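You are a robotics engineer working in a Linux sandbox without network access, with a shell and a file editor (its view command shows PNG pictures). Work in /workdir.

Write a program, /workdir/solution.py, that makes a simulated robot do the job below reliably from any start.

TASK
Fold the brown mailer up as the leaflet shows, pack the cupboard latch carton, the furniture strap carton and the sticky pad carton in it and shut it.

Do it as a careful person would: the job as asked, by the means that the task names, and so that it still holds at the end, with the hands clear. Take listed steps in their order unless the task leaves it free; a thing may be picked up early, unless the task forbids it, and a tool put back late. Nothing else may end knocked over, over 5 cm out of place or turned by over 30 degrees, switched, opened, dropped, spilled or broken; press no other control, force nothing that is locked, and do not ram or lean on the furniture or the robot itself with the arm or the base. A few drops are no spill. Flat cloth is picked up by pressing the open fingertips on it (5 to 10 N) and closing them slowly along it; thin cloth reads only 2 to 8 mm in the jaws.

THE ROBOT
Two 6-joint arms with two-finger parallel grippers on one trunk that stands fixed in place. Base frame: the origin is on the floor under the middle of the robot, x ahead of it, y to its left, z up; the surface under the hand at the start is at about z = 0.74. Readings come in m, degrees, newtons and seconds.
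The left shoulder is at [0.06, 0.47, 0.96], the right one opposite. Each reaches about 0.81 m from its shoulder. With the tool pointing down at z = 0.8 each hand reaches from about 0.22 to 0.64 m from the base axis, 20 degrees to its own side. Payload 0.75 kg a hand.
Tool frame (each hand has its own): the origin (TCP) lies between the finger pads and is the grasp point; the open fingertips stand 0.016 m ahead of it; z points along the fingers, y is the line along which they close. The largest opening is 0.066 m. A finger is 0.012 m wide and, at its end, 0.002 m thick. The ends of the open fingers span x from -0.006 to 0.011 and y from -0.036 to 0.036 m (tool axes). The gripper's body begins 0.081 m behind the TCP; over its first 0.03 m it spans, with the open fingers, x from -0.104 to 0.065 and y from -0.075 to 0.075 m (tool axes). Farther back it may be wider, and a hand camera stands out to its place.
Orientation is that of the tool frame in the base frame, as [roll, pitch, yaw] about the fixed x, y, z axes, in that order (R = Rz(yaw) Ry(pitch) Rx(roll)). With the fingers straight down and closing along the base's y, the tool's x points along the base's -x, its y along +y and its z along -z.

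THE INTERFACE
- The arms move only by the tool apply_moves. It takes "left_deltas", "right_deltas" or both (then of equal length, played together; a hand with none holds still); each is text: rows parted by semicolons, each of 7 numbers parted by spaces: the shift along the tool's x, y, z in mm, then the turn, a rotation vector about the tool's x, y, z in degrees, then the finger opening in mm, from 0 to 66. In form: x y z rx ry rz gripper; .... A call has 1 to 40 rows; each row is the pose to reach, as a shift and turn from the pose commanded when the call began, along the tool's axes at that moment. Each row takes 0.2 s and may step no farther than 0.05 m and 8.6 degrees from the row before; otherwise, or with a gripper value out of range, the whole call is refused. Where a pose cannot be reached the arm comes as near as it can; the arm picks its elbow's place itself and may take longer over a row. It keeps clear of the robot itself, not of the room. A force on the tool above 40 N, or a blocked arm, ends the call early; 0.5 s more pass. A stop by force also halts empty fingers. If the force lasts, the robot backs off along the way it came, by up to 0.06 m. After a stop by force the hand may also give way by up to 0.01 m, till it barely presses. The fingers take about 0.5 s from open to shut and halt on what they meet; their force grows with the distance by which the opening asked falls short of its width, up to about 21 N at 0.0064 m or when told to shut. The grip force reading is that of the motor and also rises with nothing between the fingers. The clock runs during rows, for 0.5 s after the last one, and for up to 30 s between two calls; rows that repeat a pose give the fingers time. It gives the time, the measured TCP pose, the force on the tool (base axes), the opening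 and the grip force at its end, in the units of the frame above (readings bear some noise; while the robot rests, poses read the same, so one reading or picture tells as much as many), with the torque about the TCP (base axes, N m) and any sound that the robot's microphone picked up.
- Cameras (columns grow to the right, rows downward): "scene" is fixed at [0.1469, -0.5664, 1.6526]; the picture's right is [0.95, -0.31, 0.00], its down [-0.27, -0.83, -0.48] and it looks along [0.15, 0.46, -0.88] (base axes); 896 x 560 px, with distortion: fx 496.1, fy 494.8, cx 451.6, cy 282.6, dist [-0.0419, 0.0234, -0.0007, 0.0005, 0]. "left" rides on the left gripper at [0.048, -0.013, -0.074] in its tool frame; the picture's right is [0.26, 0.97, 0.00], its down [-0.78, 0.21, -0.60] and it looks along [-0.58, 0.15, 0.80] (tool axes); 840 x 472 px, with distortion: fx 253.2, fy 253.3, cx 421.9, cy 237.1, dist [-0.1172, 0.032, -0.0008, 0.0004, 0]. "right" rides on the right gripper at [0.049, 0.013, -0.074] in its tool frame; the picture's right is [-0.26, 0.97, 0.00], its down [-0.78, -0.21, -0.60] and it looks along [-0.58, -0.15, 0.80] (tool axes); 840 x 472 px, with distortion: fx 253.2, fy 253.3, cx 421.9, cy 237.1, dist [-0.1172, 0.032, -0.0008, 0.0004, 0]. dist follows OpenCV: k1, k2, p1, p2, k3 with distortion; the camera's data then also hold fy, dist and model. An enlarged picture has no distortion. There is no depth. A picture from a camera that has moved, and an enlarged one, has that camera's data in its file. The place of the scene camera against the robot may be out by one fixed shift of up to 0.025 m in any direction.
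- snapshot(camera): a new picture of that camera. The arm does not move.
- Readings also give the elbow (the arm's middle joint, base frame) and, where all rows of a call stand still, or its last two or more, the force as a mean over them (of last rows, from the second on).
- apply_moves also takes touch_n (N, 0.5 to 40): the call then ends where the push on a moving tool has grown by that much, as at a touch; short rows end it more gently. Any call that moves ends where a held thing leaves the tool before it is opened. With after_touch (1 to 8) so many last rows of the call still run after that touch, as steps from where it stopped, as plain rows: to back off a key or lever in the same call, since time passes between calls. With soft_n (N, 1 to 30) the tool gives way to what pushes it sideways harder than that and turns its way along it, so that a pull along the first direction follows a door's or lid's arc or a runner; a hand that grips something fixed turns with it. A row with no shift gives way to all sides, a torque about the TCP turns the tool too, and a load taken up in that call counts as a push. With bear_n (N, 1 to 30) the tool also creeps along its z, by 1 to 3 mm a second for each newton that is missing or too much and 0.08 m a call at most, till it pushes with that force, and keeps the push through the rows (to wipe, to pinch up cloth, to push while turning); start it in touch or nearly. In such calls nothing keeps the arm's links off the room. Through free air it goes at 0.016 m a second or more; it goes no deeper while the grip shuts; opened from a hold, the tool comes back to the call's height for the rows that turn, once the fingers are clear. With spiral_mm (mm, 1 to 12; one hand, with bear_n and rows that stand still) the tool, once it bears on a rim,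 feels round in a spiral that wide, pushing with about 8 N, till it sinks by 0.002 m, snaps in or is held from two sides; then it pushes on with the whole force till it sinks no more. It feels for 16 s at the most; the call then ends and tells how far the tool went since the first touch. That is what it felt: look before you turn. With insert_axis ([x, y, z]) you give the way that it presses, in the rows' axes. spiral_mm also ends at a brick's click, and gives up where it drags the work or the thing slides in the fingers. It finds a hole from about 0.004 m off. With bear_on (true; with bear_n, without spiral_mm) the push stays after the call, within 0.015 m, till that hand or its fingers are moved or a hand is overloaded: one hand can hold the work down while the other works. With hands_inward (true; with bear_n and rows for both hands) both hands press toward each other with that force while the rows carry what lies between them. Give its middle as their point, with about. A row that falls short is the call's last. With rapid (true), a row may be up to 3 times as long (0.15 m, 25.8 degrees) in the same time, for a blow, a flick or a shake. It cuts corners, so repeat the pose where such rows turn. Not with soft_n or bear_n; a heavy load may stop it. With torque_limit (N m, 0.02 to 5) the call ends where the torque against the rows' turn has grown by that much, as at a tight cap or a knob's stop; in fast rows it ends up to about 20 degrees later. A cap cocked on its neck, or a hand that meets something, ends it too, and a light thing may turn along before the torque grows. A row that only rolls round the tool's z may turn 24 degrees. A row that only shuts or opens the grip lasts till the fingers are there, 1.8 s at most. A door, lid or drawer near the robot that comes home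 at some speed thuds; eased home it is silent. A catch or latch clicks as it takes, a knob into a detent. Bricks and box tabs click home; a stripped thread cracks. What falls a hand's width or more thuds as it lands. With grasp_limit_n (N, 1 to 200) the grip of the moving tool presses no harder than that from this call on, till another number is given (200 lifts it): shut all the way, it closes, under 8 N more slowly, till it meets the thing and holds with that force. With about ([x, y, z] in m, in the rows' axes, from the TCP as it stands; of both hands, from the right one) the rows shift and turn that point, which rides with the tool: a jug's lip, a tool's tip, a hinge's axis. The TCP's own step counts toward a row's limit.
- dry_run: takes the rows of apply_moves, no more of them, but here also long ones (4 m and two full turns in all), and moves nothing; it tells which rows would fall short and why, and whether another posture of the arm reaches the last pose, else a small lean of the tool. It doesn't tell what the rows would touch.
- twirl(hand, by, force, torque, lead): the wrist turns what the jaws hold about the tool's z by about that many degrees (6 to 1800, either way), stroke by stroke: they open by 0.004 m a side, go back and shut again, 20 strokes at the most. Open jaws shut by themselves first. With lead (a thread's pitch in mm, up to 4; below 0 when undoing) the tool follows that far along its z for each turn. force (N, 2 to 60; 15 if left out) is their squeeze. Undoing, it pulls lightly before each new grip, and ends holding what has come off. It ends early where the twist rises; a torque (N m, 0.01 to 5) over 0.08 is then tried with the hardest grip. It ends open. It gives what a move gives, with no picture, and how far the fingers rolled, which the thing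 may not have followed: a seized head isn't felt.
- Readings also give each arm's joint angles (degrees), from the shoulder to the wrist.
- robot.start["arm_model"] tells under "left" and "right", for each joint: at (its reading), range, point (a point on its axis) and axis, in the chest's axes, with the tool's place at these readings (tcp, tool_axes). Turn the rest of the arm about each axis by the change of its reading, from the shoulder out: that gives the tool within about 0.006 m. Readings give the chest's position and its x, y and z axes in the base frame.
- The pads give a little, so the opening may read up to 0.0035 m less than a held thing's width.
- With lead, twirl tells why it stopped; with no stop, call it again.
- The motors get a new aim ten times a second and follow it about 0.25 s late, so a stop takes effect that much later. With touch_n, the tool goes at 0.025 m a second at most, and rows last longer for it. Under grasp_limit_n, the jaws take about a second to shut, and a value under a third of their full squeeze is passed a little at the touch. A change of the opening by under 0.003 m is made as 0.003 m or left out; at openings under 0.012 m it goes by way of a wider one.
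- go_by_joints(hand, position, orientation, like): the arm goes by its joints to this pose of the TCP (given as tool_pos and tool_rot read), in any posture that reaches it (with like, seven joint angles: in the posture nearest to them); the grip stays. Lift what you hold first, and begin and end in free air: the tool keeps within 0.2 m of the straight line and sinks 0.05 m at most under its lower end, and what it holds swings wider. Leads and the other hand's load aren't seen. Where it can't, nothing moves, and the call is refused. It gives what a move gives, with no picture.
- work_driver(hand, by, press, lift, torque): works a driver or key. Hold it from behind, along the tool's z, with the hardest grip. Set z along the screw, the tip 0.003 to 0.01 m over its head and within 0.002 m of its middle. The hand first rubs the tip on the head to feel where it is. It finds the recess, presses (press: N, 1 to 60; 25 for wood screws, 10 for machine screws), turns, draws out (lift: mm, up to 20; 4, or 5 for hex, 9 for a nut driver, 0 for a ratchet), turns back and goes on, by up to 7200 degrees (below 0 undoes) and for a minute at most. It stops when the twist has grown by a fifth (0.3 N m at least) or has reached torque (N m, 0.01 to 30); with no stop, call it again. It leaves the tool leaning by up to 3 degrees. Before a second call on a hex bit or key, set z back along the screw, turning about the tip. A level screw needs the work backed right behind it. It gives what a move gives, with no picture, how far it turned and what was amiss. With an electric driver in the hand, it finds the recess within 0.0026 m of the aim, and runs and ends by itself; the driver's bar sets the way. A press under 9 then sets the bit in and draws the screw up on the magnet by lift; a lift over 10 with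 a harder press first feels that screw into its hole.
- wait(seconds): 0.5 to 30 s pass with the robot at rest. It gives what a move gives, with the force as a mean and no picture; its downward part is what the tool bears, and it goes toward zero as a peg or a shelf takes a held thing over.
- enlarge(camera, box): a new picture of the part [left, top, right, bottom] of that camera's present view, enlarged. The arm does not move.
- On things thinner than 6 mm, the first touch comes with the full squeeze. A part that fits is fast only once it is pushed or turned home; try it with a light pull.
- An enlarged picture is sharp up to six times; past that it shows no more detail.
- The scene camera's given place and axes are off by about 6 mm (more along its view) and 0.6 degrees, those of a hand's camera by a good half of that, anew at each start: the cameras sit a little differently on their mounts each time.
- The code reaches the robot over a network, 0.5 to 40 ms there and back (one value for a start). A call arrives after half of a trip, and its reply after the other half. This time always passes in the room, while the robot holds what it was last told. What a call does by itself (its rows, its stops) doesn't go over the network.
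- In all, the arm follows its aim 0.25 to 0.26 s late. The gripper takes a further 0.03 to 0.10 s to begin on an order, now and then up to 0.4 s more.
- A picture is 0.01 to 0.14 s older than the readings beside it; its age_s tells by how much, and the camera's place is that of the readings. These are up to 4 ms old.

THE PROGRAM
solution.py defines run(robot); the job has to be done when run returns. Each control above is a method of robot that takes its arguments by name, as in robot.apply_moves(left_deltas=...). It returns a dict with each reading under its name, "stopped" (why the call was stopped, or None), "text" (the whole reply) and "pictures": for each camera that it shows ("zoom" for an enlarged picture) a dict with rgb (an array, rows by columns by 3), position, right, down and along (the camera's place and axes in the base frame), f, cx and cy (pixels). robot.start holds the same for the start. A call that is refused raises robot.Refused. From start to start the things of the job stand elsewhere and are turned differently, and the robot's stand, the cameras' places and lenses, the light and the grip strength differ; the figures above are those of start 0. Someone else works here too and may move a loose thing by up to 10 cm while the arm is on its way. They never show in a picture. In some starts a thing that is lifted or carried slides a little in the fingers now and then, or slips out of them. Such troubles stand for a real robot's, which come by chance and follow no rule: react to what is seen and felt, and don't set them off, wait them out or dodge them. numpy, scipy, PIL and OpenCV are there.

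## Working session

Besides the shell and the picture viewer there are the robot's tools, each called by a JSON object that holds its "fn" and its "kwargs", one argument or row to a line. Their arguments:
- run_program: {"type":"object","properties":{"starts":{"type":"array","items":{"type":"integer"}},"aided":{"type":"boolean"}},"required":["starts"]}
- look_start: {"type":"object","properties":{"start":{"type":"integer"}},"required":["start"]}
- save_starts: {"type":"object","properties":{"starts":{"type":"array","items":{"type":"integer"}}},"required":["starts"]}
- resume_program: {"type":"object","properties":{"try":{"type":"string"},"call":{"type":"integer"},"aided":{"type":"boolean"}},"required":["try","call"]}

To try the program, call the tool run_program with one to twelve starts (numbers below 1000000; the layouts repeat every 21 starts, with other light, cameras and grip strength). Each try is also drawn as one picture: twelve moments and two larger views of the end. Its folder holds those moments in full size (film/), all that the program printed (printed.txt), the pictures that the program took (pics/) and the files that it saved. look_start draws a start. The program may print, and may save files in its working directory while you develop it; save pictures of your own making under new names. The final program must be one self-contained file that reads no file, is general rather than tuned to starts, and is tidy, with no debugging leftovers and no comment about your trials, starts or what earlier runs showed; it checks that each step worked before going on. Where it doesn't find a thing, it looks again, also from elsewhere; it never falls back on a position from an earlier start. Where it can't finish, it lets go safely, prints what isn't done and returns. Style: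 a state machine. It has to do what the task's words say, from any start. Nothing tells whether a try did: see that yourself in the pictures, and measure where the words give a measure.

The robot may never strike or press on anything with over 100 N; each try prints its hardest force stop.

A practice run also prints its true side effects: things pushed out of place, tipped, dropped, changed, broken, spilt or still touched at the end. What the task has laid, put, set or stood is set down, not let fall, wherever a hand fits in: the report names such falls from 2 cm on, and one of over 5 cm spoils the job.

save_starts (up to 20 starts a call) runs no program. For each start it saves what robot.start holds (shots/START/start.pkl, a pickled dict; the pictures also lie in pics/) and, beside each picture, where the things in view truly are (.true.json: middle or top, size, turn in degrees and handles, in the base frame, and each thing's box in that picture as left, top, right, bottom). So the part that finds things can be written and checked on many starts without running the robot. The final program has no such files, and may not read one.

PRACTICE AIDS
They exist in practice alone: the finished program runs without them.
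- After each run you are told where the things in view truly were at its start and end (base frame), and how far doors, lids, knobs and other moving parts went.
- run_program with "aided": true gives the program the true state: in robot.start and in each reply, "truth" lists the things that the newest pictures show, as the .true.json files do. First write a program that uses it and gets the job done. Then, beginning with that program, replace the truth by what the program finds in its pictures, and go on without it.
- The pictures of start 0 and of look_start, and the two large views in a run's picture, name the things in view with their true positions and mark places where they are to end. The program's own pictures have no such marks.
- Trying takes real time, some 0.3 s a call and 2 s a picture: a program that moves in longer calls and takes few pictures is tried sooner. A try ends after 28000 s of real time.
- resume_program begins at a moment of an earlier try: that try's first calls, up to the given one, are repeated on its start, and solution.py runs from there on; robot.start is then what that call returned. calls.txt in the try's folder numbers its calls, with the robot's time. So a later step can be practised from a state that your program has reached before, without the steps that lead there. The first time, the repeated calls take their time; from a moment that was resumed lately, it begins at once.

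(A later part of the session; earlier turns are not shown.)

```bash
cd /workdir/dev; cat track.py find.py devtools.py
```

```text
# ---------------------------------------------------------------- following the mailer in pictures

PANEL_NAMES = list(PANELS)
CREASE_NAMES = list(CREASES)


def depth_in(corners, points):
    """How deep the points lie inside a convex, clockwise polygon."""
    inward = unit(np.roll(corners, -1, 0) - corners) @ [[0, -1], [1, 0]]
    return (points @ inward.T - np.sum(corners * inward, 1)).min(-1)


def hangs_on(name, crease):
    return name == crease or (name != "base" and hangs_on(CREASES[name][0], crease))


def mailer_edges():
    """Points on the cut edges and on both sides of each crease: place, direction, way out, panel and crease (-1 for a cut)."""
    points, along, outward = (a[:, :2] for a in BLANK_EDGES)
    panel = np.argmax([depth_in(PANELS[name], points - 1.5 * outward) for name in PANEL_NAMES], 0)
    parts = [(points, along, outward, panel, np.full(len(points), -1))]
    for index, (name, (parent, at, out)) in enumerate(CREASES.items()):
        ends = PANELS[name][np.abs((PANELS[name] - at) @ out) < 0.1]
        points, along = along_edges(ends, 4.0)
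        for owner, sign in ((parent, 1), (name, -1)):
            parts.append((points, along, np.tile(vec(*out) * sign, (len(points), 1)),
                          np.full(len(points), PANEL_NAMES.index(owner)), np.full(len(points), index)))
    return [np.concatenate(p) for p in zip(*parts)]


EDGE_POINT, EDGE_ALONG, EDGE_OUT, EDGE_PANEL, EDGE_CREASE = mailer_edges()
MOVES_WITH = {crease: np.array([hangs_on(name, crease) for name in PANEL_NAMES]) for crease in CREASES}


class Sight:
    """A view prepared for finding the edges of the card."""
    DIRECTIONS = 16

    def __init__(self, view, box):
        self.view = view
        logs = np.log(view.smooth + 4)
        soft = cv2.GaussianBlur(logs, (0, 0), 1.0)
        red, yellow = soft[..., 0] - soft[..., 1], soft[..., 1] - soft[..., 2]
        self.shade = logs[..., :2].mean(-1)
        inner = np.vstack([box.panel(name)(np.c_[(corners + corners.mean(0) * k) / (1 + k), np.full(len(corners), CARD)])
                           for name, corners in PANELS.items() for k in (0.4, 1, 3)])
        pixels = view.pixels(inner[view.shows(inner)])
        self.card = np.zeros_like(red)
        if len(pixels) > 5:
            red, yellow = red - np.median(sample(red, pixels)), yellow - np.percentile(sample(yellow, pixels), 35)
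            self.card = np.float32(np.clip((yellow + 0.085) / 0.04, 0, 1) * np.clip((0.13 - np.abs(red)) / 0.04, 0, 1) * (yellow < 0.45))
        self.distance = self.edge_distances()

    def edge_distances(self):
        """For each direction, the distance to the nearest edge that has card behind it."""
        dx, dy = (cv2.Sobel(self.shade, cv2.CV_32F, *order) / 8 for order in ((1, 0), (0, 1)))
        rows, columns = np.nonzero(cv2.Canny(np.int16(dx * 10000), np.int16(dy * 10000), 250, 450, L2gradient=True))
        pixels, normals = np.c_[columns, rows], unit(np.c_[dx[rows, columns], dy[rows, columns]])
        maps = np.ones((self.DIRECTIONS, *self.shade.shape), np.uint8)
        for out in (normals, -normals) if len(rows) else ():
            backed = self.card[tuple(np.clip(np.int32(pixels - 3 * out + 0.5), 0, np.array(self.shade.shape[::-1]) - 1).T[::-1])] > 0.5
            direction = atan2(out[:, 1], out[:, 0]) * self.DIRECTIONS / 360
            for nearby in (np.floor(direction), np.ceil(direction)):
                maps[nearby[backed].astype(int) % self.DIRECTIONS, rows[backed], columns[backed]] = 0
        return np.array([cv2.distanceTransform(m, cv2.DIST_L2, 3) for m in maps])

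    def edges(self, box):
        """The mailer's edge points that this view should show: points, directions, ways out and their indices."""
        poses = [box.panel(name) for name in PANEL_NAMES]
        R, p = np.array([q.R for q in poses])[EDGE_PANEL], np.array([q.p for q in poses])[EDGE_PANEL]
        eye = self.view.pose.p
        above = np.sum((eye - p) * R[:, :, 2], 1) > CARD / 2
        points, along, out = (np.einsum("nij,nj->ni", R[:, :, :2], flat) for flat in (EDGE_POINT, EDGE_ALONG, EDGE_OUT))
        points = points + p + R[:, :, 2] * (CARD * above)[:, None]
        bent = np.array([abs(box.angles[name]) > 35 for name in CREASE_NAMES] + [True])[EDGE_CREASE]
        facing = np.abs(np.sum(unit(points - eye) * R[:, :, 2], 1)) > 0.15
        index = np.flatnonzero(bent & facing & self.view.shows(points) & self.view.shows(points + 2 * out))
        covered, backed = np.zeros(len(index), bool), np.zeros(len(index), bool)
        for k, (name, pose) in enumerate(zip(PANEL_NAMES, poses)):
            local = pose.inverse()
            start = local(eye)
            for reach in (-2.5, 2.5):
                rays = local(points[index] + reach * out[index]) - start
                t = (CARD / 2 - start[2]) / np.where(np.abs(rays[:, 2]) < 1e-6, 1e-6, rays[:, 2])
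                hit = (EDGE_PANEL[index] != k) & (t > 0) & (depth_in(PANELS[name], start[:2] + rays[:, :2] * t[:, None]) > 0)
                covered |= hit & (t < 1) & ((reach < 0) | (t < 0.96))
                backed |= hit & (reach > 0)
        index = index[~covered & ~(backed & (EDGE_CREASE[index] >= 0))]
        return points[index], along[index], out[index], index

    def closeness(self, points, along, out, blur):
        """How near each point lies to a like edge of the picture, from 0 to 1; `blur` is in millimetres."""
        pixels, normals = self.view.normals(points.reshape(-1, 3), along.reshape(-1, 3), out.reshape(-1, 3))
        direction = np.int32(np.round(atan2(normals[:, 1], normals[:, 0]) * self.DIRECTIONS / 360)) % self.DIRECTIONS
        column, row = np.int32(np.clip(pixels + 0.5, 0, np.array(self.shade.shape[::-1]) - 1)).T
        scale = np.maximum(blur * self.view.focal[0] / np.linalg.norm(points.reshape(-1, 3) - self.view.pose.p, axis=1), 1.5)
        return (np.exp(-0.5 * (self.distance[direction, row, column] / scale) ** 2) * self.view.inside(pixels)).reshape(points.shape[:-1])

    def steps(self, pixels, normals, radius):
        """Where along each normal the card most likely ends, and how clearly."""
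        s = np.arange(-radius - 3, radius + 3.01, 0.5)
        line = pixels[:, None] + normals[:, None] * s[:, None]
        shade, card = sample(self.shade, line), sample(self.card, line)
        drop = shade[:, 3:-9] - shade[:, 9:-3]
        strength, s = np.where(drop > 0, drop, -0.6 * drop) * card[:, :-12], s[6:-6]
        k = np.clip(np.argmax(np.sqrt(strength) * np.exp(-0.7 * (s / radius) ** 2), 1), 1, len(s) - 2)
        before, peak, after = (strength[np.arange(len(k)), k + i] for i in (-1, 0, 1))
        return s[k] + 0.25 * np.clip((before - after) / np.minimum(before - 2 * peak + after, -1e-6), -2, 2), peak


def seek_base(sights, box, reach, swivel):
    """The best place of the whole mailer on a grid around the one supposed."""
    step = max(reach / 6, 1.5)
    shifts = np.array([(a, b, 0) for a in np.arange(-6, 7) for b in np.arange(-6, 7) if a * a + b * b < 42]) * step
    turns = np.linspace(-swivel, swivel, 2 * int(np.ceil(2.2 * swivel / step)) + 1)
    score = np.zeros((len(turns), len(shifts)))
    for sight in sights:
        points, along, out, index = (a[::2] for a in sight.edges(box))
        for k, angle in enumerate(turns if len(index) else ()):
            R = rot_z(angle)
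            moved = (points - box.pose.p) @ R.T + box.pose.p + shifts[:, None]
            score[k] += sight.closeness(moved, *(np.broadcast_to(v @ R.T, moved.shape) for v in (along, out)), 0.7 * step).sum(1)
    k, j = np.unravel_index(np.argmax(score * (1 - 0.05 * np.sum(shifts ** 2, 1) / (6 * step) ** 2)), score.shape)
    return Mailer(box.pose.nudged(np.r_[shifts[j], 0, 0, turns[k]]), box.angles)


def seek_angle(sights, box, crease, span):
    """The angle of one crease, within `span` of the one supposed, at which most edges are met."""
    def score(angle):
        total = -0.01 * abs(angle - box.angles[crease])
        for sight in sights:
            points, along, out, index = sight.edges(box.bent({crease: angle}))
            if len(index):
                total += np.sum(sight.closeness(points, along, out, 2.0) - 0.3)
        return total

    return box.bent({crease: max(box.angles[crease] + np.linspace(-span, span, 2 * int(span / 3) + 1), key=score)})


def refine(sights, box, loose, sure=(6, 6, 3)):
    """Fits the base's place and the creases in `loose` (name: spread) to the edges; each camera may be a little off."""
    names = list(loose)
    spread = np.r_[sure, [loose[name] for name in names], np.tile([0.4] * 3 + [0.15] * 3, len(sights))]
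    x, first, yaw = np.zeros(len(spread)), 3 + len(names), box.yaw

    def model():
        return Mailer(on_table(*(box.pose.p[:2] + x[:2]), yaw + x[2]), box.angles | {n: box.angles[n] + d for n, d in zip(names, x[3:])})

    for radius in (7, 5, 3, 2.5, 2.5):
        now, rows, offsets, panels, clear = model(), [], [], [], []
        for k, sight in enumerate(sights):
            points, along, out, index = sight.edges(now)
            if not len(index):
                continue
            own, view = slice(first + 6 * k, first + 6 * k + 6), sight.view
            camera = view.pose.nudged(x[own])
            pixels, normals = view.normals(points, along, out, camera)
            gain = np.stack([np.sum((view.pixels(points + 0.05 * e, camera) - pixels) * normals, 1) / 0.05 for e in np.eye(3)], 1)
            J = np.zeros((len(index), len(x)))
            J[:, :2], J[:, 2] = gain[:, :2], np.radians(np.cross(points - now.pose.p, gain)[:, 2])
            for j, name in enumerate(names):
                pivot, axis = now.hinge(name)
                J[:, 3 + j] = np.radians(np.cross(points - pivot, gain) @ axis) * MOVES_WITH[name][EDGE_PANEL[index]]
            J[:, own] = -np.c_[gain, np.radians(np.cross(points - camera.p, gain))]
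            offset, strength = sight.steps(pixels, normals, radius)
            rows, offsets, panels, clear = rows + [J], offsets + [offset], panels + [EDGE_PANEL[index]], clear + [strength > 0.08]
        if not rows:
            return box, {}, {}
        J, offsets, panels, clear = (np.concatenate(a) for a in (rows, offsets, panels, clear))
        step, rest, information = robust_step(J[clear], offsets[clear], max(0.8, radius / 4), np.diag(1 / spread ** 2), x)
        x += step
    clear[clear] = np.abs(rest) < 1.3
    met = {name: (int(clear[panels == k].sum()), int((panels == k).sum())) for k, name in enumerate(PANEL_NAMES)}
    doubt = np.sqrt(np.diag(np.linalg.inv(information / 4 + np.diag(1 / spread ** 2))))
    return model(), met, dict(zip(["x", "y", "yaw"] + names, doubt))


# ---------------------------------------------------------------- finding things on the table

def seek_blank(view):
    """The flat blank's likeliest place in one picture, and how well its shape is matched there."""
    cell, half = 5.0, 64
    xs, ys = np.arange(-250, 900, cell), np.arange(-750, 750, cell)
    ground = np.stack([*np.meshgrid(xs, ys, indexing="ij"), np.full((len(xs), len(ys)), TABLE + CARD)], -1)
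    seen = view.shows(ground) & (ground[..., 0] > 150) & (ground[..., 0] < 680)
    if seen.sum() < 2000:
        return None, 0.0
    tan = sample(view.tan, view.pixels(ground))
    plan = np.float32(np.clip((tan / np.percentile(tan[seen], 96) - 0.68) / 0.12, -1, 1) * seen)
    best = (0.0, None)
    for yaw in range(-180, 180, 4):
        shape = np.zeros((2 * half + 1,) * 2, np.uint8)
        cv2.fillPoly(shape, [np.int32((OUTLINE @ rot_z(yaw)[:2, :2].T / cell + half + 0.5)[:, ::-1])], 1)
        score = cv2.matchTemplate(plan, np.float32(2.0 * shape - cv2.dilate(shape, np.ones((13, 13)))), cv2.TM_CCORR) / shape.sum()
        i, j = np.unravel_index(np.argmax(score), score.shape)
        if score[i, j] > best[0]:
            best = score[i, j], on_table(xs[i + half], ys[j + half], yaw)
    return best[1], best[0]


# Each carton: its size, and the range of hue and the least saturation of its print.
CARTONS = {"cupboard latch carton": (vec(105, 50, 17), (195, 228), 0.45),
           "furniture strap carton": (vec(95, 46, 16), (14, 31), 0.6),
           "sticky pad carton": (vec(70, 42, 16), (105, 165), 0.27)}
CUBE = np.array([(a, b, c) for a in (-0.5, 0.5) for b in (-0.5, 0.5) for c in (0, 1)])
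ROSE = np.array([(cos(a), sin(a)) for a in range(0, 360, 10)])


class Carton:
    """A carton as it lies: the pose of its foot's middle, its length, width and height there, and how far the picture departs from that."""

    def __init__(self, name, pose, size, misfit=0.0):
        self.name, self.pose, self.size, self.misfit = name, pose, size, misfit

    def at(self, pose):
        return Carton(self.name, pose, self.size)

    def footprint(self, margin=0.0):
        """Points all over its foot, grown by the margin."""
        grid = np.linspace(-0.5, 0.5, 9)
        return self.pose(np.array([(a, b, 0) for a in grid for b in grid]) * (self.size + 2 * margin))


def carton_outlines(view, name):
    """Outlines of the patches that have a carton's colour, each with its label, the largest first."""
    size, (low, high), least = CARTONS[name]
    hue, saturation, value = cv2.split(cv2.cvtColor(view.smooth, cv2.COLOR_RGB2HSV))
    strong = (hue > low) & (hue < high) & (saturation > least) & (value > 45)
    _, labels, stats, middles = cv2.connectedComponentsWithStats(cv2.dilate(np.uint8(strong), np.ones((7, 7))))
    for k in 1 + np.argsort(-stats[1:, 4])[:4]:
        seed, middle = strong & (labels == k), view.on_plane(middles[k:k + 1], TABLE + 10)[0]
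        if seed.sum() < 25 or not (130 < middle[0] < 720 and abs(middle[1]) < 620):
            continue
        near = np.zeros(seed.shape, np.uint8)
        cv2.fillConvexPoly(near, cv2.convexHull(np.int32(view.pixels(middle + np.c_[ROSE, np.zeros(len(ROSE))] * 0.95 * size[0]))), 1)
        ring, near = cv2.dilate(near, np.ones((9, 9))) > near, near > 0
        if not ring.any() or not (seed & near).any():
            continue
        ink = np.median(view.smooth[seed & (value >= np.median(value[seed]))], 0)
        white = view.smooth[near][np.argmax(view.smooth[near].min(1))]
        around = view.smooth[ring & ~strong]
        around = [np.median(part, 0) for part in np.array_split(around[np.argsort(around.sum(1))], 8) if len(part)]
        own = [ink * t for t in np.linspace(0.4, 1.1, 8)] + [ink + t * (white - ink) for t in np.linspace(0.1, 1, 10)]
        palette = np.sqrt(own + [colour * t for colour in around for t in np.linspace(0.3, 1.2, 7)])
        whole = np.zeros(seed.shape, np.uint8)
        whole[near] = cKDTree(palette).query(np.sqrt(view.smooth[near]))[1] < len(own)
        parts = cv2.connectedComponents(cv2.morphologyEx(whole, cv2.MORPH_OPEN, np.ones((3, 3))))[1]
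        counts = np.bincount(parts[seed], minlength=2)[1:]
        if counts.any():
            yield cv2.convexHull(cv2.findNonZero(np.uint8(np.isin(parts, 1 + np.flatnonzero(counts > 0.1 * counts.max())))))[:, 0].astype(float)


def fit_carton(view, name, outline, floor, loose=0.0):
    """The carton, lying on any of its faces at a height within about `loose` of `floor`, whose silhouette is most like the outline."""
    extent, fits = (outline @ ROSE.T).max(0) + 0.3, []
    for handicap, order in ((0, (0, 1, 2)), (0.5, (0, 2, 1)), (1, (1, 2, 0))):
        size = CARTONS[name][0][list(order)]
        middle, sides, yaw = cv2.minAreaRect(np.float32(view.on_plane(outline, floor + size[2] / 2)[:, :2]))
        scale = np.linalg.norm(vec(*middle, floor) - view.pose.p) / view.focal[0]

        def placed(x):
            return Pose((x[0], x[1], floor + loose * x[3]), rot_z(x[2]))

        def misfits(x):
            return np.r_[((view.pixels(placed(x)(CUBE * size)) @ ROSE.T).max(0) - extent) * scale, x[3]]

        fit = min((least_squares(misfits, (*middle, yaw + quarter, 0), method="lm", max_nfev=100) for quarter in (0, 90)), key=lambda f: f.cost)
        fits.append(Carton(name, placed(fit.x), size, np.sqrt(2 * fit.cost / len(ROSE)) + handicap))
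    return min(fits, key=lambda carton: carton.misfit)


def seek_carton(view, name, floor=TABLE, loose=0.0):
    """The patch within the arms' reach that is most like the carton, or None."""
    found = [fit_carton(view, name, outline, floor, loose) for outline in carton_outlines(view, name)]
    return min((carton for carton in found if carton.misfit < 15), key=lambda carton: carton.misfit, default=None)


# ---- development helpers
import pickle, time, os, json
np.set_printoptions(precision=2, suppress=True, linewidth=170)
LOG = []
SEEN = {}


def rep(m, arm, tag='', frame=None):
    p = arm.pose.p if frame is None else frame.inverse()(arm.pose.p)
    print(tag, arm.name[0], 't%.1f' % m.reply['t'], 'tip', np.round(p, 1), 'err', np.round(arm.pose.minus(arm.goal)[:3], 1), 'F', arm.force, 'w%.1f' % arm.width)


class Counted:
    def __init__(s, robot, n=0):
        s.robot, s.n, s.start, s.Refused, s.truth = robot, n, robot.start, robot.Refused, {}
        s.note(robot.start)
    def note(s, r):
        s.fresh = set()
        for t in r.get('truth') or []:
            s.truth[t['name'].replace('brown mailer ', '')] = t; s.fresh.add(t['name'].replace('brown mailer ', ''))
    def __getattr__(s, name):
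        def call(**kw):
            s.n += 1
            r = getattr(s.robot, name)(**kw)
            if r.get('pictures'): s.note(r)
            for l in r.get('text', '').split('\n') if name in ('apply_moves', 'wait') else ():
                if l and not l.startswith(('left', 'right', 'chest', 't:')): print('TEXT', l[:110])
            return r
        return call


def checkpoint(m, name, **extra):
    m.take(m.robot.wait(seconds=0.5))
    pickle.dump(dict(n=m.robot.n, arms={k: {a: (v.__dict__ if isinstance(v, Pose) else v) for a, v in A.__dict__.items()} for k, A in m.arms.items()}, push=m.push,
                     extra={k: (v.__dict__ if isinstance(v, Pose) else dict(box=v.pose.__dict__, angles=v.angles) if isinstance(v, Mailer) else v) for k, v in extra.items()}), open(f'ck_{name}.pkl', 'wb'))
    print('CHECKPOINT', name, 'call', m.robot.n)


def restore(robot, path):
    d = pickle.load(open(path, 'rb'))
    m = Motion(Counted(robot, d['n']))
    un = lambda v: Pose(v['p'], v['R']) if isinstance(v, dict) and set(v) == {'p', 'R'} else Mailer(un(v['box']), v['angles']) if isinstance(v, dict) and 'box' in v else v
    for k, A in m.arms.items():
        now = A.joints
        A.__dict__.update({a: un(v) for a, v in d['arms'][k].items()})
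        if abs(now - A.joints).max() > .2: print('MISMATCH', now - A.joints)
    m.push = d['push']
    return m, {k: un(v) for k, v in d['extra'].items()}


def shot(m, arm, tag=''):
    r = m.robot.snapshot(camera=arm.name)
    v = View(r['pictures'][arm.name], arm.camera_pose())
    logpic(m, r['pictures'][arm.name], v.pose, tag, arm.name)
    return v


def logpic(m, pic, pose, tag, cam):
    LOG.append(dict(tag=tag, cam=cam, pic=pic, pose=(pose.p, pose.R), truth={k: m.robot.truth[k] for k in m.robot.fresh}, hands={k: (A.pose.p, A.pose.R, A.width) for k, A in m.arms.items()}))
    pickle.dump(LOG[-1], open('pic%03d.pkl' % len(LOG), 'wb'))


def angles(m):
    T = m.robot.truth; sh = lambda k: ''.join(w[0] for w in k.split()) if ' ' in k else k
    b = T.get('brown mailer')
    last = SEEN.copy(); SEEN.update({k: round(T[k]['now']) for k in m.robot.fresh if 'now' in T[k]})
    return ' '.join('%s=%d' % (sh(k), SEEN[k]) for k in sorted(m.robot.fresh) if 'now' in T[k] and SEEN[k] != last.get(k, 0)) + (' B %.0f %.0f %.0f %.0f t%.0f' % (b['centre'][0] * 1000 - 3.7, b['centre'][1] * 1000 + 3.3, b['centre'][2] * 1000 - 741, b['yaw'] + 90.8, b['tilt']) if 'brown mailer' in m.robot.fresh else '')


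SCENE = []


def film(m, P, size=420, tag=''):
    if not SCENE: SCENE.append(View(m.robot.snapshot(camera='scene')['pictures']['scene']))
    v = SCENE[0]; c = v.pixels(np.array(P, float)); w = size / np.linalg.norm(P - v.pose.p) * v.focal[0] / 2
    r = m.robot.enlarge(camera='scene', box=[int(x) for x in (c[0] - w, c[1] - w * .625, c[0] + w, c[1] + w * .625)])
    im = np.ascontiguousarray(r['pictures']['zoom']['rgb'][:, :, ::-1])
    logpic(m, r['pictures']['zoom'], v.pose, tag, 'scene')
    cv2.imwrite('f%03d_%s.png' % (len(LOG), tag), im)
    print('  [%d %s]' % (len(LOG), tag), angles(m))


def fpose(point, R, width, which):
    return Pose(np.array(point, float) - R @ (0, which * (width / 2 + 0.85), 0), R)


def peek(m, arm, tag='', half=130):
    v = View(m.robot.start['pictures'][arm.name], arm.eye) if 'pictures' in m.robot.start and arm.name in m.robot.start['pictures'] else None
    c = vec(421.9, 237.1) + 253.2 * (lambda q: q[:2] / q[2])(arm.eye.inverse()(TIP.p))
    r = m.robot.enlarge(camera=arm.name, box=[int(x) for x in (c[0] - half, c[1] - half * .75, c[0] + half, c[1] + half * .45)])
    logpic(m, r['pictures']['zoom'], arm.camera_pose(), tag, arm.name + 'z')
    cv2.imwrite('f%03d_%s.png' % (len(LOG), tag), np.ascontiguousarray(r['pictures']['zoom']['rgb'][:, :, ::-1]))
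    print('  [%d %s]' % (len(LOG), tag), angles(m))


SERVO = []
_send = Motion.send
def send(self, aims, **o):
    try: _send(self, aims, **o)
    finally:
        for a in aims:
            SERVO.append(dict(side=a.side, aim=a.aim.copy(), q=a.joints.copy(), wanted=a.wanted.copy(), F=a.force.copy(), T=np.array(self.reply[a.name + '_ft_torque']), push=self.push[a.name].copy(), t=self.reply['t'], stopped=self.reply['stopped']))
        pickle.dump(SERVO, open('servo.pkl', 'wb'))
Motion.send = send


def truth_box(m, box, offset=None):
    """Angles from the truth; the base's pose from the truth's change since `offset` was noted."""
    for k in CREASES:
        if k in m.robot.fresh: box.angles[k] = m.robot.truth[k]['now']
    return box


def tpose(m):
    t = m.robot.truth['brown mailer']; return on_table(t['centre'][0] * 1000, t['centre'][1] * 1000, t['yaw'] + 90)


def yaw_of(P): return atan2(P.R[1, 0], P.R[0, 0])


ab=lambda n:''.join(x[0] for x in n.split()) if ' ' in n else n


def observe(m, box, arms, reach=0, seek=None, loose=None, tag='obs'):
    sights = [Sight(shot(m, A, tag), box, (A.eye, A.width)) for A in arms]
    b = seek_base(sights, box, reach, reach / 3) if reach else box
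    for k, v in (seek or {}).items(): b = seek_angle(sights, b, k, v)
    b, met, doubt = refine(sights, b, dict.fromkeys(seek or {}, 5) | (loose or {}))
    box.pose, box.angles = b.pose, b.angles
    pickle.dump((b.pose.p, b.pose.R, b.angles), open('fit%03d.pkl' % len(LOG), 'wb'))
    print('  <%d %s>' % (len(LOG), tag), '%s %.1f' % (np.round(b.pose.p[:2], 1), b.yaw), ' '.join('%s=%.0f~%.1f' % (ab(k), b.angles[k], v) for k, v in doubt.items() if k in CREASES), '%d/%d' % tuple(np.sum(list(met.values()), 0)), '|', angles(m))


def guarded(f):
    def run(robot):
        try: f(robot)
        except Exception as e:
            import traceback; tb = traceback.extract_tb(e.__traceback__)
            print('FAILED', type(e).__name__, str(e)[:300], [(t.name, t.lineno) for t in tb][1:], tb[1].line[:100])
    return run
```

```bash
cd /workdir/dev; cat prim.py; for f in e1 e2 e8 e13 e14 e15; do echo "### $f"; cat $f.py; done
```

```text
def press(m, A, B, point, body, camera, force=12, opening=0, rise=40):
    P = lambda z: B * Pose(vec(*point, z), tool_axes(body, camera))
    m.move({A: [Way(P(rise), opening), P(10)]}, step=30)
    m.move({A: [Way(P(CARD), step=4), Way(push=(0, 0, -force))]}, free=False)


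def let_up(m, arms, rise=30):
    m.move({A: [Way(A.pose, push=(0, 0, 0)), A.pose.shifted((0, 0, rise))] for A in arms}, step=15, free=False)


def slide(m, box, target, force=12):
    L, R = m.arms['left'], m.arms['right']
    P = lambda B, A, z: Pose(B((0, 190 * A.side, z)), tool_axes(Z, (0, A.side, 0)))
    m.move({A: [Way(P(box.pose, A, 60), 0), P(box.pose, A, 10)] for A in (L, R)}, step=35)
    m.move({A: [Way(P(box.pose, A, CARD), step=4), Way(push=(0, 0, -force))] for A in (L, R)}, free=False)
    start = {A: box.pose.inverse()(A.pose.p) * (1, 1, 0) + (0, 0, CARD) for A in (L, R)}
    d = target.minus(box.pose)
    pull = {A: unit(target(start[A]) - box.pose(start[A])) * .6 * force - force * Z for A in (L, R)}
    m.move({A: [Way(push=pull[A])] + [Way(Pose(box.pose.nudged(d * t)(start[A]), A.goal.R)) for t in (.33, .66, 1)] for A in (L, R)}, step=12, free=False)
    for A in (L, R): rep(m, A, 'slid')
    box.pose = target
    let_up(m, (L, R), 50)


def true_box(m, box):
    T = m.robot.truth; t = T['brown mailer']
    box.pose = on_table(t['centre'][0] * 1000 - 3.7, t['centre'][1] * 1000 + 3.3, t['yaw'] + 90.8)
    for k in CREASES:
        if k in T and k in m.robot.fresh: box.angles[k] = T[k]['now']
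    return box.pose


def lift_edge(m, A, box, name, point, top, cam, force=7, w=50):
    """Friction-lifts the flap by its free edge at the flat point."""
    B = box.pose; out = vec(*CREASES[name][2], 0)
    def way(a, gap, z, push, step):
        F = box.bent({name: a}).panel(name)
        R = B.R @ tool_axes(Z + out * np.tan(np.radians(8 + a / 3)), cam)
        return Way(finger_at(F(vec(*point, z) + gap * out), R, w, B.R @ out), w, push=push, step=step)
    o = B.R @ out
    tip = lambda: B.inverse()(A.pose(np.sign(A.pose.R[:, 1] @ o) * vec(0, A.width / 2, 0)))
    m.move({A: [way(0, 6, 30, (0, 0, 0), 30), way(0, 6, 10, None, 20)]}); m.settle(A)
    m.move({A: [way(0, 6, 0, None, 3), Way(push=(0, 0, -5))]}, free=False)
    print('down at', tip() - (*point, 0))
    m.move({A: [way(0, 0, 0, -force * o - 4 * Z, 2), Way(push=-force * o - 2 * Z, dwell=1)]}, free=False)
    print('edge at', tip() - (*point, 0))
    for a in np.linspace(0, top, 1 + top // 9)[1:]:
        m.move({A: [way(a, 0, 1, -force * (o * cos(a) + Z * sin(a)), 5)]}, free=False)
        if globals().get('FILM'): print('a', a, tip() - B.inverse()(box.bent({name: a}).panel(name)(vec(*point, 1))), A.force); film(m, B(vec(*point, 20)), 200, 'lift')
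    print('lifted to', tip() - B.inverse()(box.bent({name: top}).panel(name)(vec(*point, 1))))


SWING = {"back": dict(su=1, cam=-1, ear=(50, 42, 25, 0, -25, -48, -62), beta=(15, 15, 15, 15, 15, 15, 15), hold=-22),
         "front": dict(su=-1, cam=-1, ear=(50, 42, 25, 0, -25, -45, -55), beta=(0, 10, 24, 29, 29, 29, 29), hold=-12)}


def fold_wall(m, box, end, C):
    L, R = m.arms['left'], m.arms['right']; S = SWING[end]; su = S['su']; wall, ear = end + ' wall', f'left {end} ear'
    press(m, R, box.pose, (S['hold'], -15), (0, -.15, 1), (0, -1, 0), 22, rise=100)
    m.move({L: [Way(box.pose * Pose((101 * su, 125, 45), tool_axes((0, .15, 1), (-1, 0, 0))), 50)]}); observe(m, box, [L, R], 6)
    lift_edge(m, L, box, ear, (101 * su, 141.5), 50, (-1, 0, 0), force=6)
    r = [47]
    def fork(a, w=0, out=9, push=None, z=1.4, beta=None):
        e, b = (np.interp(a, (0, 30, 60, 90, 110, 130, 150), S[k]) for k in ('ear', 'beta')); b = b if beta is None else beta
        E = box.bent({wall: a, ear: e}).panel(ear)
        return Way(E * Pose((su * (56.5 + r[0]), 90 + out, z), tool_axes((su * sin(b), cos(b), 0), (S['cam'], 0, 0))), w, push=push)
    def force(a, radial=0):
        W = box.bent({wall: a}).panel(wall).R
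        return W[:, 2] * 4 * (.45 * a + 6) / r[0] - su * radial * W[:, 0]
    m.move({L: [fork(0, 30, 45, (0, 0, 0), 15, 0), fork(0, 14, 25, z=6), fork(0, 14, 9, z=6)]}, step=10, free=False); rep(m, L, 'in', box.pose)
    m.move({L: [fork(0), Way(dwell=2)]}, free=False); rep(m, L, 'pinch', box.pose)
    m.move({L: [fork(x, push=force(x)) for x in np.linspace(0, 90, 10)[1:]]}, step=10, free=False); rep(m, L, 'a90', box.pose)
    box.angles[wall] = 90
    if not globals().get('FAKE'): r[0] = L.pose.p[2] - TABLE - 1.4 - 9 * sin(S['beta'][3]) * 0
    m.move({L: [fork(92, push=force(92, 6))]}, free=False)
    let_up(m, [R], 15); m.move({R: [R.goal.shifted((0, 0, 70)), R.goal.shifted((0, -160, 70))]})
    press(m, R, box.pose, (0, -185), Z, (0, -1, 0), 18, rise=60); rep(m, L, 'alone', box.pose)
    m.move({L: [fork(x, push=force(x, 4)) for x in np.linspace(92, 135, 6)[1:]]}, step=10, free=False); rep(m, L, 'a135', box.pose)
    m.move({L: [fork(141, push=force(141, 2) - 3 * Z)]}, step=10, free=False)
    B = box.pose; RR = B.R @ tool_axes((su * .2, -.1, 1), (0, -1, 0))
    def on(a, up=0, f=0, **k):
        W = box.bent({wall: a}).panel(wall); return Way(Pose(W((su * (56.5 + 60), -30, -up)), RR), 0, push=f * unit(W.R[:, 2] - Z), **k)
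    let_up(m, [R], 90); observe(m, box, [R], 12)
    m.move({R: [Way(on(140).pose.shifted((0, 0, 45))), on(140, 6), on(142, step=4), on(145, f=12, step=5)]}, free=False); rep(m, R, 'on', B)
    box.angles[wall] = 145
    m.move({L: [Way(L.pose, push=(0, 0, 0)), Way(opening=30, dwell=2), Way(L.pose * Pose((0, 0, -70)))]}, step=15, free=False); film(m, C, 400, 'on')
    checkpoint(m, 'on' + end, box=box)
    for f in (20, 27, 32, 32):
        a = 180 - np.degrees(np.arcsin((R.pose.p[2] - TABLE - 2.8) / 60))
        m.move({R: [on(a + 1, f=f, dwell=2)]}, free=False); rep(m, R, 'f%d a%.0f' % (f, a), B); film(m, C, 400, 'f')
    m.move({R: [on(155), on(140), Way(on(140).pose.shifted((0, -110, 10))), Way(on(140).pose.shifted((0, -160, 60)))]}, step=15, free=False); film(m, C, 400, 'free')
    m.robot.wait(seconds=20); film(m, C, 400, 'free')


def hold_base(m, A, box, u=-17, v=40, force=20, cam=1, lean=.22):
    s = A.side
    R = tool_axes((0, lean * s, 1), (0, s * cam, 0))
    m.move({A: [Way(box.pose * Pose((u - 30, 220 * s, 130), R), 0, roomy=True), box.pose * Pose((u - 10, v * s, 110), R)]}, step=35)
    press(m, A, box.pose, (u, v * s), (0, lean * s, 1), (0, s * cam, 0), force, rise=70)


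def fold_ear(m, A, box, end, C):
    s, su = A.side, SWING[end]['su']; W = box.panel(end + ' wall')
    def at(y, z, w, late=0, back=0, **k):
        beta, h = (33 - 10 * late, 18 + 20 * late) if end == 'back' else (43, 18)
        R = W.R @ tool_axes((su * sin(beta), s * cos(beta), 0), (-1, 0, 0))
        return Way(finger_at(W((su * (56.5 + h), s * (90 + y), z)) - back * R[:, 2], R, w, W.R[:, 2]), w, **k)
    z0 = min(-12, 52 * sin(box.angles[f'{A.name} {end} ear']) - 16)
    m.move({A: [Way(Pose(box.pose((0, 230 * s, 110)), at(0, 0, 0).pose.R), 0, roomy=True, step=35), at(38, z0, 0, back=70), at(38, z0, 0)]}, step=25)
    m.move({A: [at(39, 8, 0), at(32, 24, 0), at(18, 35, 44), at(0, 37, 46)]}, step=10, free=False)
    rep(m, A, 'e90', box.pose); film(m, C, 500, 'e90')
    m.move({A: [at(-16, 30, 35, .4), at(-25, 18, 22, 1)]}, step=10, free=False)
    rep(m, A, 'swept', box.pose); film(m, C, 500, 'swept')
    m.move({A: [at(-25, 1.4, 0, 1), Way(dwell=2)]}, step=8, free=False); rep(m, A, 'pinch', box.pose); film(m, C, 500, 'pinch')
    m.move({A: [at(-20, 30, 36, 1), Way(dwell=1), at(0, 37, 46, 1), at(0, 37, 46, 1, back=90)]}, step=15, free=False)


def raise_inner(m, A, box):
    s, B, n = A.side, box.pose, A.name
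    m.move({A: [Way(B * Pose((-3, 215 * s, 60), tool_axes((0, .14 * s, 1), -X)), 40, roomy=True, dwell=2)]}); observe(m, box, [A], 6)
    B = box.pose; o = B.R @ (0, s, 0)
    def way(a, r, lean, inward=0, down=0, z=0, **k):
        P = box.bent({n + ' outer wall': a}).panel(n + ' outer wall')((-3, s * (93.4 + r), z))
        return Way(finger_at(P, B.R @ rot_x(-s * lean) @ tool_axes(Z, -X), 40, o), 40, push=-inward * o - down * Z, **k)
    def go(tag, *ways, step=10):
        m.move({A: ways}, step=step, free=False); print(tag, B.inverse()(A.pose(np.sign(A.pose.R[:, 1] @ o) * vec(0, A.width / 2, 0))), A.force); film(m, B(vec(0, 180 * s, 20)), 250, tag)
    m.move({A: [way(0, 147, 8, z=30), way(0, 147, 8, z=10)]}); m.settle(A)
    go('down', way(0, 147, 8, step=3), way(0, 147, 8, 0, 5))
    go('edge', way(0, 141.4, 8, 6, 4, step=2), way(0, 141.4, 8, 6, 2, dwell=1))
    go('up', way(4, 141, 12, 6, z=1), way(8, 140, 20, 5, z=1), way(13, 137, 28, 3), step=4)
    go('arc', *[way(a, 130, 30, 1, z=-4) for a in (20, 32, 44, 56)], step=10)
    m.move({A: [way(45, 135, 30, z=-10), way(35, 175, 30, z=-10), B * Pose((-3, 250 * s, 95), tool_axes((0, .7 * s, 1), -X))]}, step=15, free=False)
    box.angles[n + ' outer wall'] = 22
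    observe(m, box, [A], 0, seek={n + ' outer wall': 24}, loose={n + ' wall top': 2, n + ' inner wall': 6})


def roll_side(m, A, H, box, C):
    s, B = A.side, box.pose; n = A.name; o = B.R @ (0, s, 0)
    def axes(lean, front=0):
        return B.R @ rot_x(-s * lean) @ tool_axes((-front, 0, 1), -X)
    def pusher(h1, d, w=0):
        W = box.bent({n + ' outer wall': h1, n + ' wall top': 10, n + ' inner wall': 25}).panel(n + ' inner wall')
        return Way(finger_at(W((-3, s * (169.1 + d), 0)), axes(48), w, -o), w)
    def fork(v, z, w, lean, inward=0, down=0, **k):
        return Way(finger_at(B((-3, s * v, z)), axes(lean, .4 * min(1, 1.2 - lean / 40)), w, o), w, push=-inward * o - down * Z, **k)
    def go(tag, *ways, step=10, **k):
        m.move({A: ways}, step=step, free=False, **k); print(tag, B.inverse()(A.pose([(0, k * A.width / 2, 0) for k in (1, -1)]))[:, 1:].ravel().round(1), A.force, 'w%.1f' % A.width); film(m, C, 400, tag)
    edge = B.inverse()(box.panel(n + ' inner wall')((0, s * 234.8, 0))); v, z = s * edge[1], edge[2]
    go('under', fork(v + 28, z + 25, 0, 48), fork(v + 12, z - 19, 0, 48), fork(v - 8, z - 19, 0, 48), fork(190, 55, 0, 48), fork(160, 62, 0, 48), step=12)
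    go('h90', *[pusher(h, 14 - h / 15, 24) for h in (55, 67, 79, 90)])
    go('in', fork(94.8, 64, 24, 48, 7, dwell=1), step=4)
    go('top', fork(94.8, 56, 24, 48, 6, 8), fork(94.8, 45, 24, 48, 4, 14, dwell=1), step=3)
    go('down', fork(95.5, 45, 36, 25), fork(97, 32, 42, 5), fork(97, 21, 42, 5), step=6)
    checkpoint(m, 'down', box=box)
    go('shut', fork(95.5, 21, 28, 5), fork(94.5, 21, 14, 5), fork(90, 21, 0, 5, dwell=3), step=3)
    go('tilt', fork(90, 21, 0, -5, dwell=1), step=3)
    go('drag', fork(90, 21, 0, 0), fork(90, 14, 0, 0, 0, 14, dwell=1), step=3, grasp_limit_n=9)
    go('open', Way(A.pose, push=(0, 0, 0)), fork(99, 15, 22, 0, dwell=2), fork(104, 15, 36, 0), fork(104, 90, 36, 0), grasp_limit_n=200)
    m.move({A: [fork(100, 100, 0, 0), fork(90, 100, 0, 48), fork(79, 82, 0, 48)]}, step=20)
    go('click', fork(79, 71, 0, 48, 0, 3), fork(79, 68, 0, 48, 0, 18, dwell=1), step=3)
    go('off', Way(A.pose, push=(0, 0, 0)), fork(85, 100, 0, 48), fork(150, 120, 0, 48))


def hold_ears(m, H, box, cam=1, force=20):
    s, B = H.side, box.pose; R = B.R @ tool_axes((0, .3 * s, 1), (0, s * cam, 0))
    def on(t, up=0, **k):
        b = box.bent({w: box.angles[w] * (1 - t) + 90 * t for w in ('front wall', 'back wall')})
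        P = np.array([b.panel(f'{H.name} {e} ear')((su * (56.5 + 57), s * 131, 1.4)) for e, su in (('front', -1), ('back', 1))])
        return Way(Pose(P.mean(0) + (0, 0, up), R), min(66, np.linalg.norm(P[0] - P[1]) - 1.7), **k)
    m.move({H: [on(0, 60, roomy=True)]}); observe(m, box, [H], 4, loose={k: 4 for k in ('front wall', 'back wall', H.name + ' front ear', H.name + ' back ear')})
    m.move({H: [on(0, 10, dwell=2)]}); m.settle(H); rep(m, H, 'over', B)
    m.move({H: [on(0, -1, push=(0, 0, -2)), on(.5, push=(0, 0, -4)), on(1, push=(0, 0, -8)), Way(push=(0, 0, -force))]}, step=2, free=False); rep(m, H, 'held', B)
    box.angles.update({'front wall': 90, 'back wall': 90})


def hold_side(m, H, box, target=None, force=12):
    s = H.side; R = tool_axes((-.35, 0, 1), X)
    P = lambda B, z: B * Pose((-22 - .35 * (z - 52), s * 90, z), R)
    m.move({H: [Way(box.pose * Pose((-50, s * 150, 140), R), 40, roomy=True), P(box.pose, 100), P(box.pose, 52)]}, step=25)
    m.move({H: [Way(opening=0, dwell=2)]}, free=False); rep(m, H, 'side', box.pose)
    if target:
        m.move({H: [P(target, 52)]}, step=15, free=False); box.pose = target
    m.move({H: [Way(push=(0, 0, -force))]}, free=False); rep(m, H, 'side', box.pose)


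def let_side(m, H, box):
    m.move({H: [Way(H.pose, push=(0, 0, 0)), Way(opening=40, dwell=2), H.pose * Pose((0, 0, -60)), H.pose * Pose((0, 0, -60)).shifted((0, 0, 0))]}, step=20, free=False)


def fold_tuck(m, A, box, C, most=130, back=-85):
    s, B = A.side, box.pose
    def fork(a, t, w=0, out=0, force=0, **k):
        b = box.bent({'lid': a, 'tuck flap': t}); T = b.panel('tuck flap')
        P = T * Pose((235.3 + 44, s * 62, 1.4), tool_axes((.36, s, 0), X)) * Pose((0, 0, -out))
        return Way(P, w, push=force * unit(b.hinge('lid')[0] - T((235.3 + 44, 0, 1.4))), **k)
    def go(tag, *ways, step=10):
        m.move({A: ways}, step=step, free=False); rep(m, A, tag, B); film(m, C, 500, tag)
    a0 = box.angles['lid']
    go('in', fork(a0, 0, 40, 110, roomy=True, step=30), fork(a0, 0, 40), step=15)
    go('pinch', fork(a0, 0, dwell=2))
    go('t60', *[fork(-t / 3, t, force=t / 20) for t in (10, 20, 40, 60)])
    go('t90', *[fork(-t / 3, t, force=t / 20) for t in (75, 90)])
    go('most', *[fork(-t / 3, t, force=t / 20) for t in np.linspace(90, most, 5)[1:]])
    go('back', fork(-50, 115, force=3), *[fork(a, 100) for a in np.linspace(-55, back, 4)[1:]], step=12)
    go('rest', *[fork(a, t) for a, t in np.linspace((back, 100), (-42, 68), 5)[1:]], fork(-42, 68, 40, dwell=2), fork(-42, 68, 40, 110), step=12)
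    box.angles.update({'lid': -42, 'tuck flap': 68})


def fold_wing(m, A, box, C, most=112):
    s, name = A.side, A.name + ' lid wing'; W = box.panel('lid')
    def fork(a, w=0, out=0, force=0, **k):
        F = box.bent({name: a}).panel(name)
        return Way(F * Pose((188, s * (82 + 44), 1.4), tool_axes((.3, s, 0), -X)) * Pose((0, 0, -out)), w, push=force * F.R[:, 2], **k)
    def at(a, r, w, back=0, force=0, **k):
        R = W.R @ tool_axes((.27, s, 0), -X)
        return Way(finger_at(W((178, s * (82 + r * cos(a)), 1.4 + r * sin(a))) - back * R[:, 2], R, w, W.R[:, 2]), w, push=force * W.R @ (0, -s * sin(a), cos(a)), **k)
    def go(tag, *ways, step=10):
        m.move({A: ways}, step=step, free=False); rep(m, A, tag, box.pose); film(m, C, 500, tag)
    m.move({A: [fork(0, 40, 60, roomy=True, step=30), fork(0, 40)]}, step=15)
    go('pinch', fork(0, dwell=2))
    go('w45', *[fork(a, force=.3 + a / 60) for a in (15, 30, 45)])
    go('most', *[fork(a, force=.3 + a / 60) for a in np.linspace(45, most, 6)[1:]])
    box.angles[name] = 58
    go('free', fork(90, force=1), fork(62), fork(62, 30, dwell=2), fork(62, 30, 40), step=15)
    m.move({A: [at(40, 46, 54, 50), at(40, 46, 54)]}, step=20)
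    go('w90', at(65, 44, 54), at(90, 43, 54, force=1))
    box.angles[name] = 145
    go('swept', at(117, 40, 44, force=1.5), at(145, 36, 28, force=1.5))
    go('pinch', at(180, 30, 0, dwell=2), step=8)
    go('off', at(125, 42, 44, dwell=1), at(90, 44, 54), at(60, 50, 54, 70), step=15)
    box.angles[name] = 90


def hold_top(m, H, box, force=15):
    s = H.side
    m.move({H: [Way(box.pose * Pose((0, s * 130, 120), tool_axes((0, .75 * s, 1), -X)), 0, roomy=True)]}, step=25)
    P = lambda z: box.pose * Pose((0, s * 90.5, z), tool_axes((0, .75 * s, 1), -X))
    m.move({H: [P(80)]}); m.settle(H)
    m.move({H: [Way(P(71), step=4), Way(push=(0, 0, -force))]}, free=False); rep(m, H, 'top', box.pose)


def pre_close(m, A, box, C):
    s, B = A.side, box.pose; R = B.R @ tool_axes((.2, s, .55), Z)
    def on(a, gap=2, v=58, force=0, **k):
        lid = box.bent({'lid': a}).panel('lid')
        return Way(Pose(lid((212, s * v, -gap)), R), 0, push=force * lid.R[:, 2], **k)
    def go(tag, *ways, step=12):
        m.move({A: ways}, step=step, free=False); rep(m, A, tag, B); film(m, C, 500, tag)
    a0 = box.angles['lid']
    m.move({A: [Way(Pose(B((0, s * 170, 150)), R), roomy=True), on(a0, 32, 150), on(a0, 32)]})
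    go('up', on(a0 / 2, 10, force=.5), on(0, 5, force=1))
    go('l45', *[on(a, force=1 + a / 80) for a in (15, 30, 45)])
    go('l78', *[on(a, force=1 + a / 80) for a in (60, 70, 78)])
    go('off', on(60), on(45), on(30), on(22), on(22, v=170))
    box.angles['lid'] = 36


def close_lid(m, A, box, C, cam=1):
    s, B = A.side, box.pose
    def fork(a, t, d=40, r=35, gap=0, f=(0, 0), front=None, **k):
        b = box.bent({'lid': a, 'tuck flap': t})
        P1, P2 = (B.inverse()(b.panel(n)((235.3 + x, s * 20, -gap))) for n, x in (('lid', -d), ('tuck flap', r)))
        P2 = P2 if front is None else P1 + 62 * vec(-cos(front), 0, -sin(front))
        across = unit(P1 - P2); R = tool_axes(np.cross(across, Y) + s * .35 * Y, (0, cam * s, 0))
        return Way(B * Pose((P1 + P2) / 2, R), min(66, np.linalg.norm(P1 - P2)), push=f[0] * b.panel('lid').R[:, 2] + f[1] * b.panel('tuck flap').R[:, 2], **k)
    def go(tag, *ways, step=8):
        m.move({A: ways}, step=step, free=False); rep(m, A, tag, B); film(m, C, 400, tag)
    a0, t0 = box.angles['lid'], box.angles['tuck flap']
    m.move({A: [fork(a0, t0, gap=25, roomy=True), fork(a0, t0, gap=5)]})
    go('on', fork(a0 + 4, t0 + 6, f=(.5, .5)))
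    go('bent', fork(43, 90, f=(1, 2)), fork(45, 105, f=(1, 3)), fork(46, 120, f=(1.2, 4), dwell=1))
    go('l56', fork(56, 120, f=(1.6, 4)))
    go('l67', fork(67, 114, f=(2, 3.5)))
    go('let', fork(67, 104, f=(2, 1.5)), fork(68, 100, d=30, front=15, f=(2, 0)))
    go('l90', fork(80, 90, d=25, front=15, f=(3, 0)), fork(90, 90, d=22, front=15, f=(4, 0)))
    checkpoint(m, 'l90', box=box)
    go('f12', fork(91, 90, d=22, front=15, f=(12, 0), dwell=1))
    go('off', fork(90, 90, d=22, front=15), fork(90, 90, d=22, front=15, gap=50))
### e1
def run(robot):
    robot=Counted(robot); m=Motion(robot); L,R=m.arms['left'],m.arms['right']
    t=robot.truth['brown mailer']; blank=on_table(t['centre'][0]*1000,t['centre'][1]*1000,t['yaw']+90)
    m.swing(R,Pose((300,-400,940),grip_axes(180)))
    sights=[]
    for A,s in ((L,1),(R,-1)):
        for k,(x,y,z,yaw,lx,ly) in enumerate([(340,90,830,120,0,5),(300,60,880,170,-5,0),(380,40,800,130,-15,20),(300,120,790,90,0,25),(400,120,840,60,15,0),(440,80,800,10,10,10),(280,30,800,190,15,5),(350,160,870,100,0,-15),(330,60,790,40,-10,15)]):
            P=Pose((x,y*s+blank.p[1]/2,z),grip_axes(s*yaw,lx,s*ly))
            try: m.move({A:[Way(P,66)]},step=35)
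            except Trouble as e: print(k,e); continue
            rep(m,A); m.settle(A); rep(m,A,'    s')
            v=shot(m,A)
            if k==0:
                eye,met=fit_eye(A,v); print('eye',met,eye.p,turn_vector(eye.R@A.eye.R.T)); A.eye=eye; v.pose=A.camera_pose()
            f=camera_over_blank(v,blank)
            if f: sights.append((A,A.joints.copy(),*f))
            else: print('no fit',k)
        m.move({A:[Pose((330,300*s,900),grip_axes(140*s))]},step=35)
    blank,mis=calibrate([L,R],sights,blank); print(blank.p,atan2(blank.R[1,0],blank.R[0,0]),mis,L.calibration,R.calibration,sep='\n')
    checkpoint(m,'cal',blank=blank)
### e2
def run(robot):
    m,ex=restore(robot,'/workdir/runs/010_start2/ck_a.pkl'); B=ex['blank']; L,R=m.arms['left'],m.arms['right']
    P=lambda u,v,z,*a: B*Pose((u,v,z),grip_axes(*a))
    def fin(tag): print(tag,'finger',B.inverse()(L.pose((0,L.width/2+.85,0))),'F',B.R.T@L.force)
    m.move({L:[Way(L.goal.shifted((0,0,30)),push=(0,0,0))]})
    m.move({R:[Way(P(0,-30,15,-90,0,-15),push=(0,0,0)),P(85,-40,15,-90,0,-20),Way(P(85,-40,3,-90,0,-20),step=4),Way(push=(0,0,-15))]}); rep(m,R,'press',B)
    w=50
    F=lambda u,v,z: B*fpose((u,v,z),A,w,1)
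    for f,d in ((7,6),(9,7),(6,6)):
        A=grip_axes(180,0,8)
        m.move({L:[Way(F(85,143.5,30),w,push=(0,0,0)),F(85,143.5,12)]}); m.settle(L); fin('up')
        m.move({L:[Way(F(85,143.5,0),step=3),Way(push=(0,0,-d))]}); fin('down')
        m.move({L:[Way(F(85,142.2,0),push=B.R@(0,-f,-d))]}); fin('push%d'%f); peek(m,L,'push',80)
        for a in (12,20,30,40,50):
            A=grip_axes(180,0,8+a/3)
            m.move({L:[Way(F(85,90+52.3*cos(a),1+52.3*sin(a)),push=B.R@(0,-f*cos(a),-f*sin(a)),step=4)]},free=False); fin('a%d'%a); peek(m,L,'a%d'%a,80)
            if m.robot.truth['left back ear']['now']<4: break
        m.move({L:[Way(F(85,165,44),push=(0,0,0))]}); peek(m,L,'off')
        if m.robot.truth['left back ear']['now']>4: break
    else: return
    A=grip_axes(180,0,45); w=0
    m.move({L:[Way(F(85,160,10),0),Way(F(85,150,2.5),step=5)]}); m.settle(L); fin('low')
    m.move({L:[Way(F(85,135,2.5),step=3)]}); fin('under'); peek(m,L,'under')
    A=grip_axes(180,0,40)
    arc=lambda a,r=38: F(85,90+r*cos(a)+3*sin(a),1.4+r*sin(a)-3*cos(a))
    for top in (60,90,120,140,160):
        m.move({L:[arc(a) for a in range(20,top+1,10)]},step=8); fin('top%d'%top); peek(m,L,'top%d'%top,250)
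        m.move({L:[arc(a) for a in range(top,19,-10)]+[F(85,135,4)]},step=8); peek(m,L,'rel%d'%top,250)
    m.take(m.robot.wait(seconds=20)); peek(m,L,'wait',250)
### e8
def run(robot):
    m,ex=restore(robot,'/workdir/runs/026_start2/ck_front.pkl'); L,R=m.arms['left'],m.arms['right']
    box=ex['box']; box.angles['front wall']=77; box.angles['left front ear']=-5; C=vec(390,0,780); B=box.pose
    m.move({L:[L.goal.shifted((0,0,60))]})
    for A,H in ((L,R),(R,L)):
        hold_base(m,H,box)
        observe(m,box,[H,A],12)
        for end in ('front','back'):
            fold_ear(m,A,box,end,C); box.angles[f'{A.name} {end} ear']=90
        film(m,C,500,'ears')
        m.move({A:[Pose(box.pose((0,230*A.side,120)),A.goal.R),Way(box.pose*Pose((0,200*A.side,130),tool_axes((0,.25*A.side,1),(0,A.side,0))),roomy=True)]})
        if A is L:
            let_up(m,[H],110); m.move({H:[H.goal.shifted((0,180*H.side,20))]})
    observe(m,box,[L,R],6,loose={k:5 for k in CREASES if 'ear' in k or k in('front wall','back wall')})
    checkpoint(m,'ears',box=box)
### e13
def run(robot):
    m,ex=restore(robot,'/workdir/runs/051_start2/ck_formed.pkl'); L,R=m.arms['left'],m.arms['right']
    box=ex['box']; C=vec(390,0,840)
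    let_up(m,[R],100)
    m.move({L:[Way(Pose((330,200,900),tool_axes((0,.3,1),Y)),roomy=True)]})
    observe(m,box,[L,R],4,loose={'lid':4,'back wall':1})
    hold_side(m,R,box,on_table(330,0,0))
    observe(m,box,[L,R],6,loose={'lid':4,'back wall':1})
    checkpoint(m,'moved',box=box)
    fold_tuck(m,L,box,C)
    checkpoint(m,'tuck',box=box)
    observe(m,box,[L,R],0,seek={'lid':25},loose={'tuck flap':10})
    fold_wing(m,L,box,C)
    checkpoint(m,'wing1',box=box)
    hold_side(m,L,box); let_side(m,R,box)
    observe(m,box,[L,R],4,seek={'lid':15},loose={'tuck flap':10})
    fold_wing(m,R,box,C)
    checkpoint(m,'wing2',box=box)
### e14
def run(robot):
    m,ex=restore(robot,'/workdir/runs/052_start2/ck_tuck.pkl'); L,R=m.arms['left'],m.arms['right']
    box=ex['box']; C=vec(390,0,840)
    observe(m,box,[L,R],0,seek={'lid':25},loose={'tuck flap':10})
    fold_wing(m,L,box,C)
    checkpoint(m,'wing1',box=box)
    hold_side(m,L,box); let_side(m,R,box)
    observe(m,box,[L,R],4,seek={'lid':15},loose={'tuck flap':10})
    fold_wing(m,R,box,C)
    checkpoint(m,'wing2',box=box)
### e15
def run(robot):
    m,ex=restore(robot,'/workdir/runs/053_start2/ck_wing1.pkl'); L,R=m.arms['left'],m.arms['right']
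    box=ex['box']; C=vec(360,0,840)
    for s in SIDE: box.angles.update({s+' outer wall':90,s+' wall top':93,s+' inner wall':87,s+' front ear':90,s+' back ear':90})
    hold_side(m,L,box); let_side(m,R,box)
    box.angles['lid']=-43
    fold_wing(m,R,box,C)
    checkpoint(m,'wing2',box=box)
    hold_top(m,R,box); let_side(m,L,box)
    pre_close(m,L,box,C)
    observe(m,box,[L],0,seek={'lid':20},loose={'tuck flap':10})
    checkpoint(m,'pre',box=box)
    close_lid(m,L,box,C)
```

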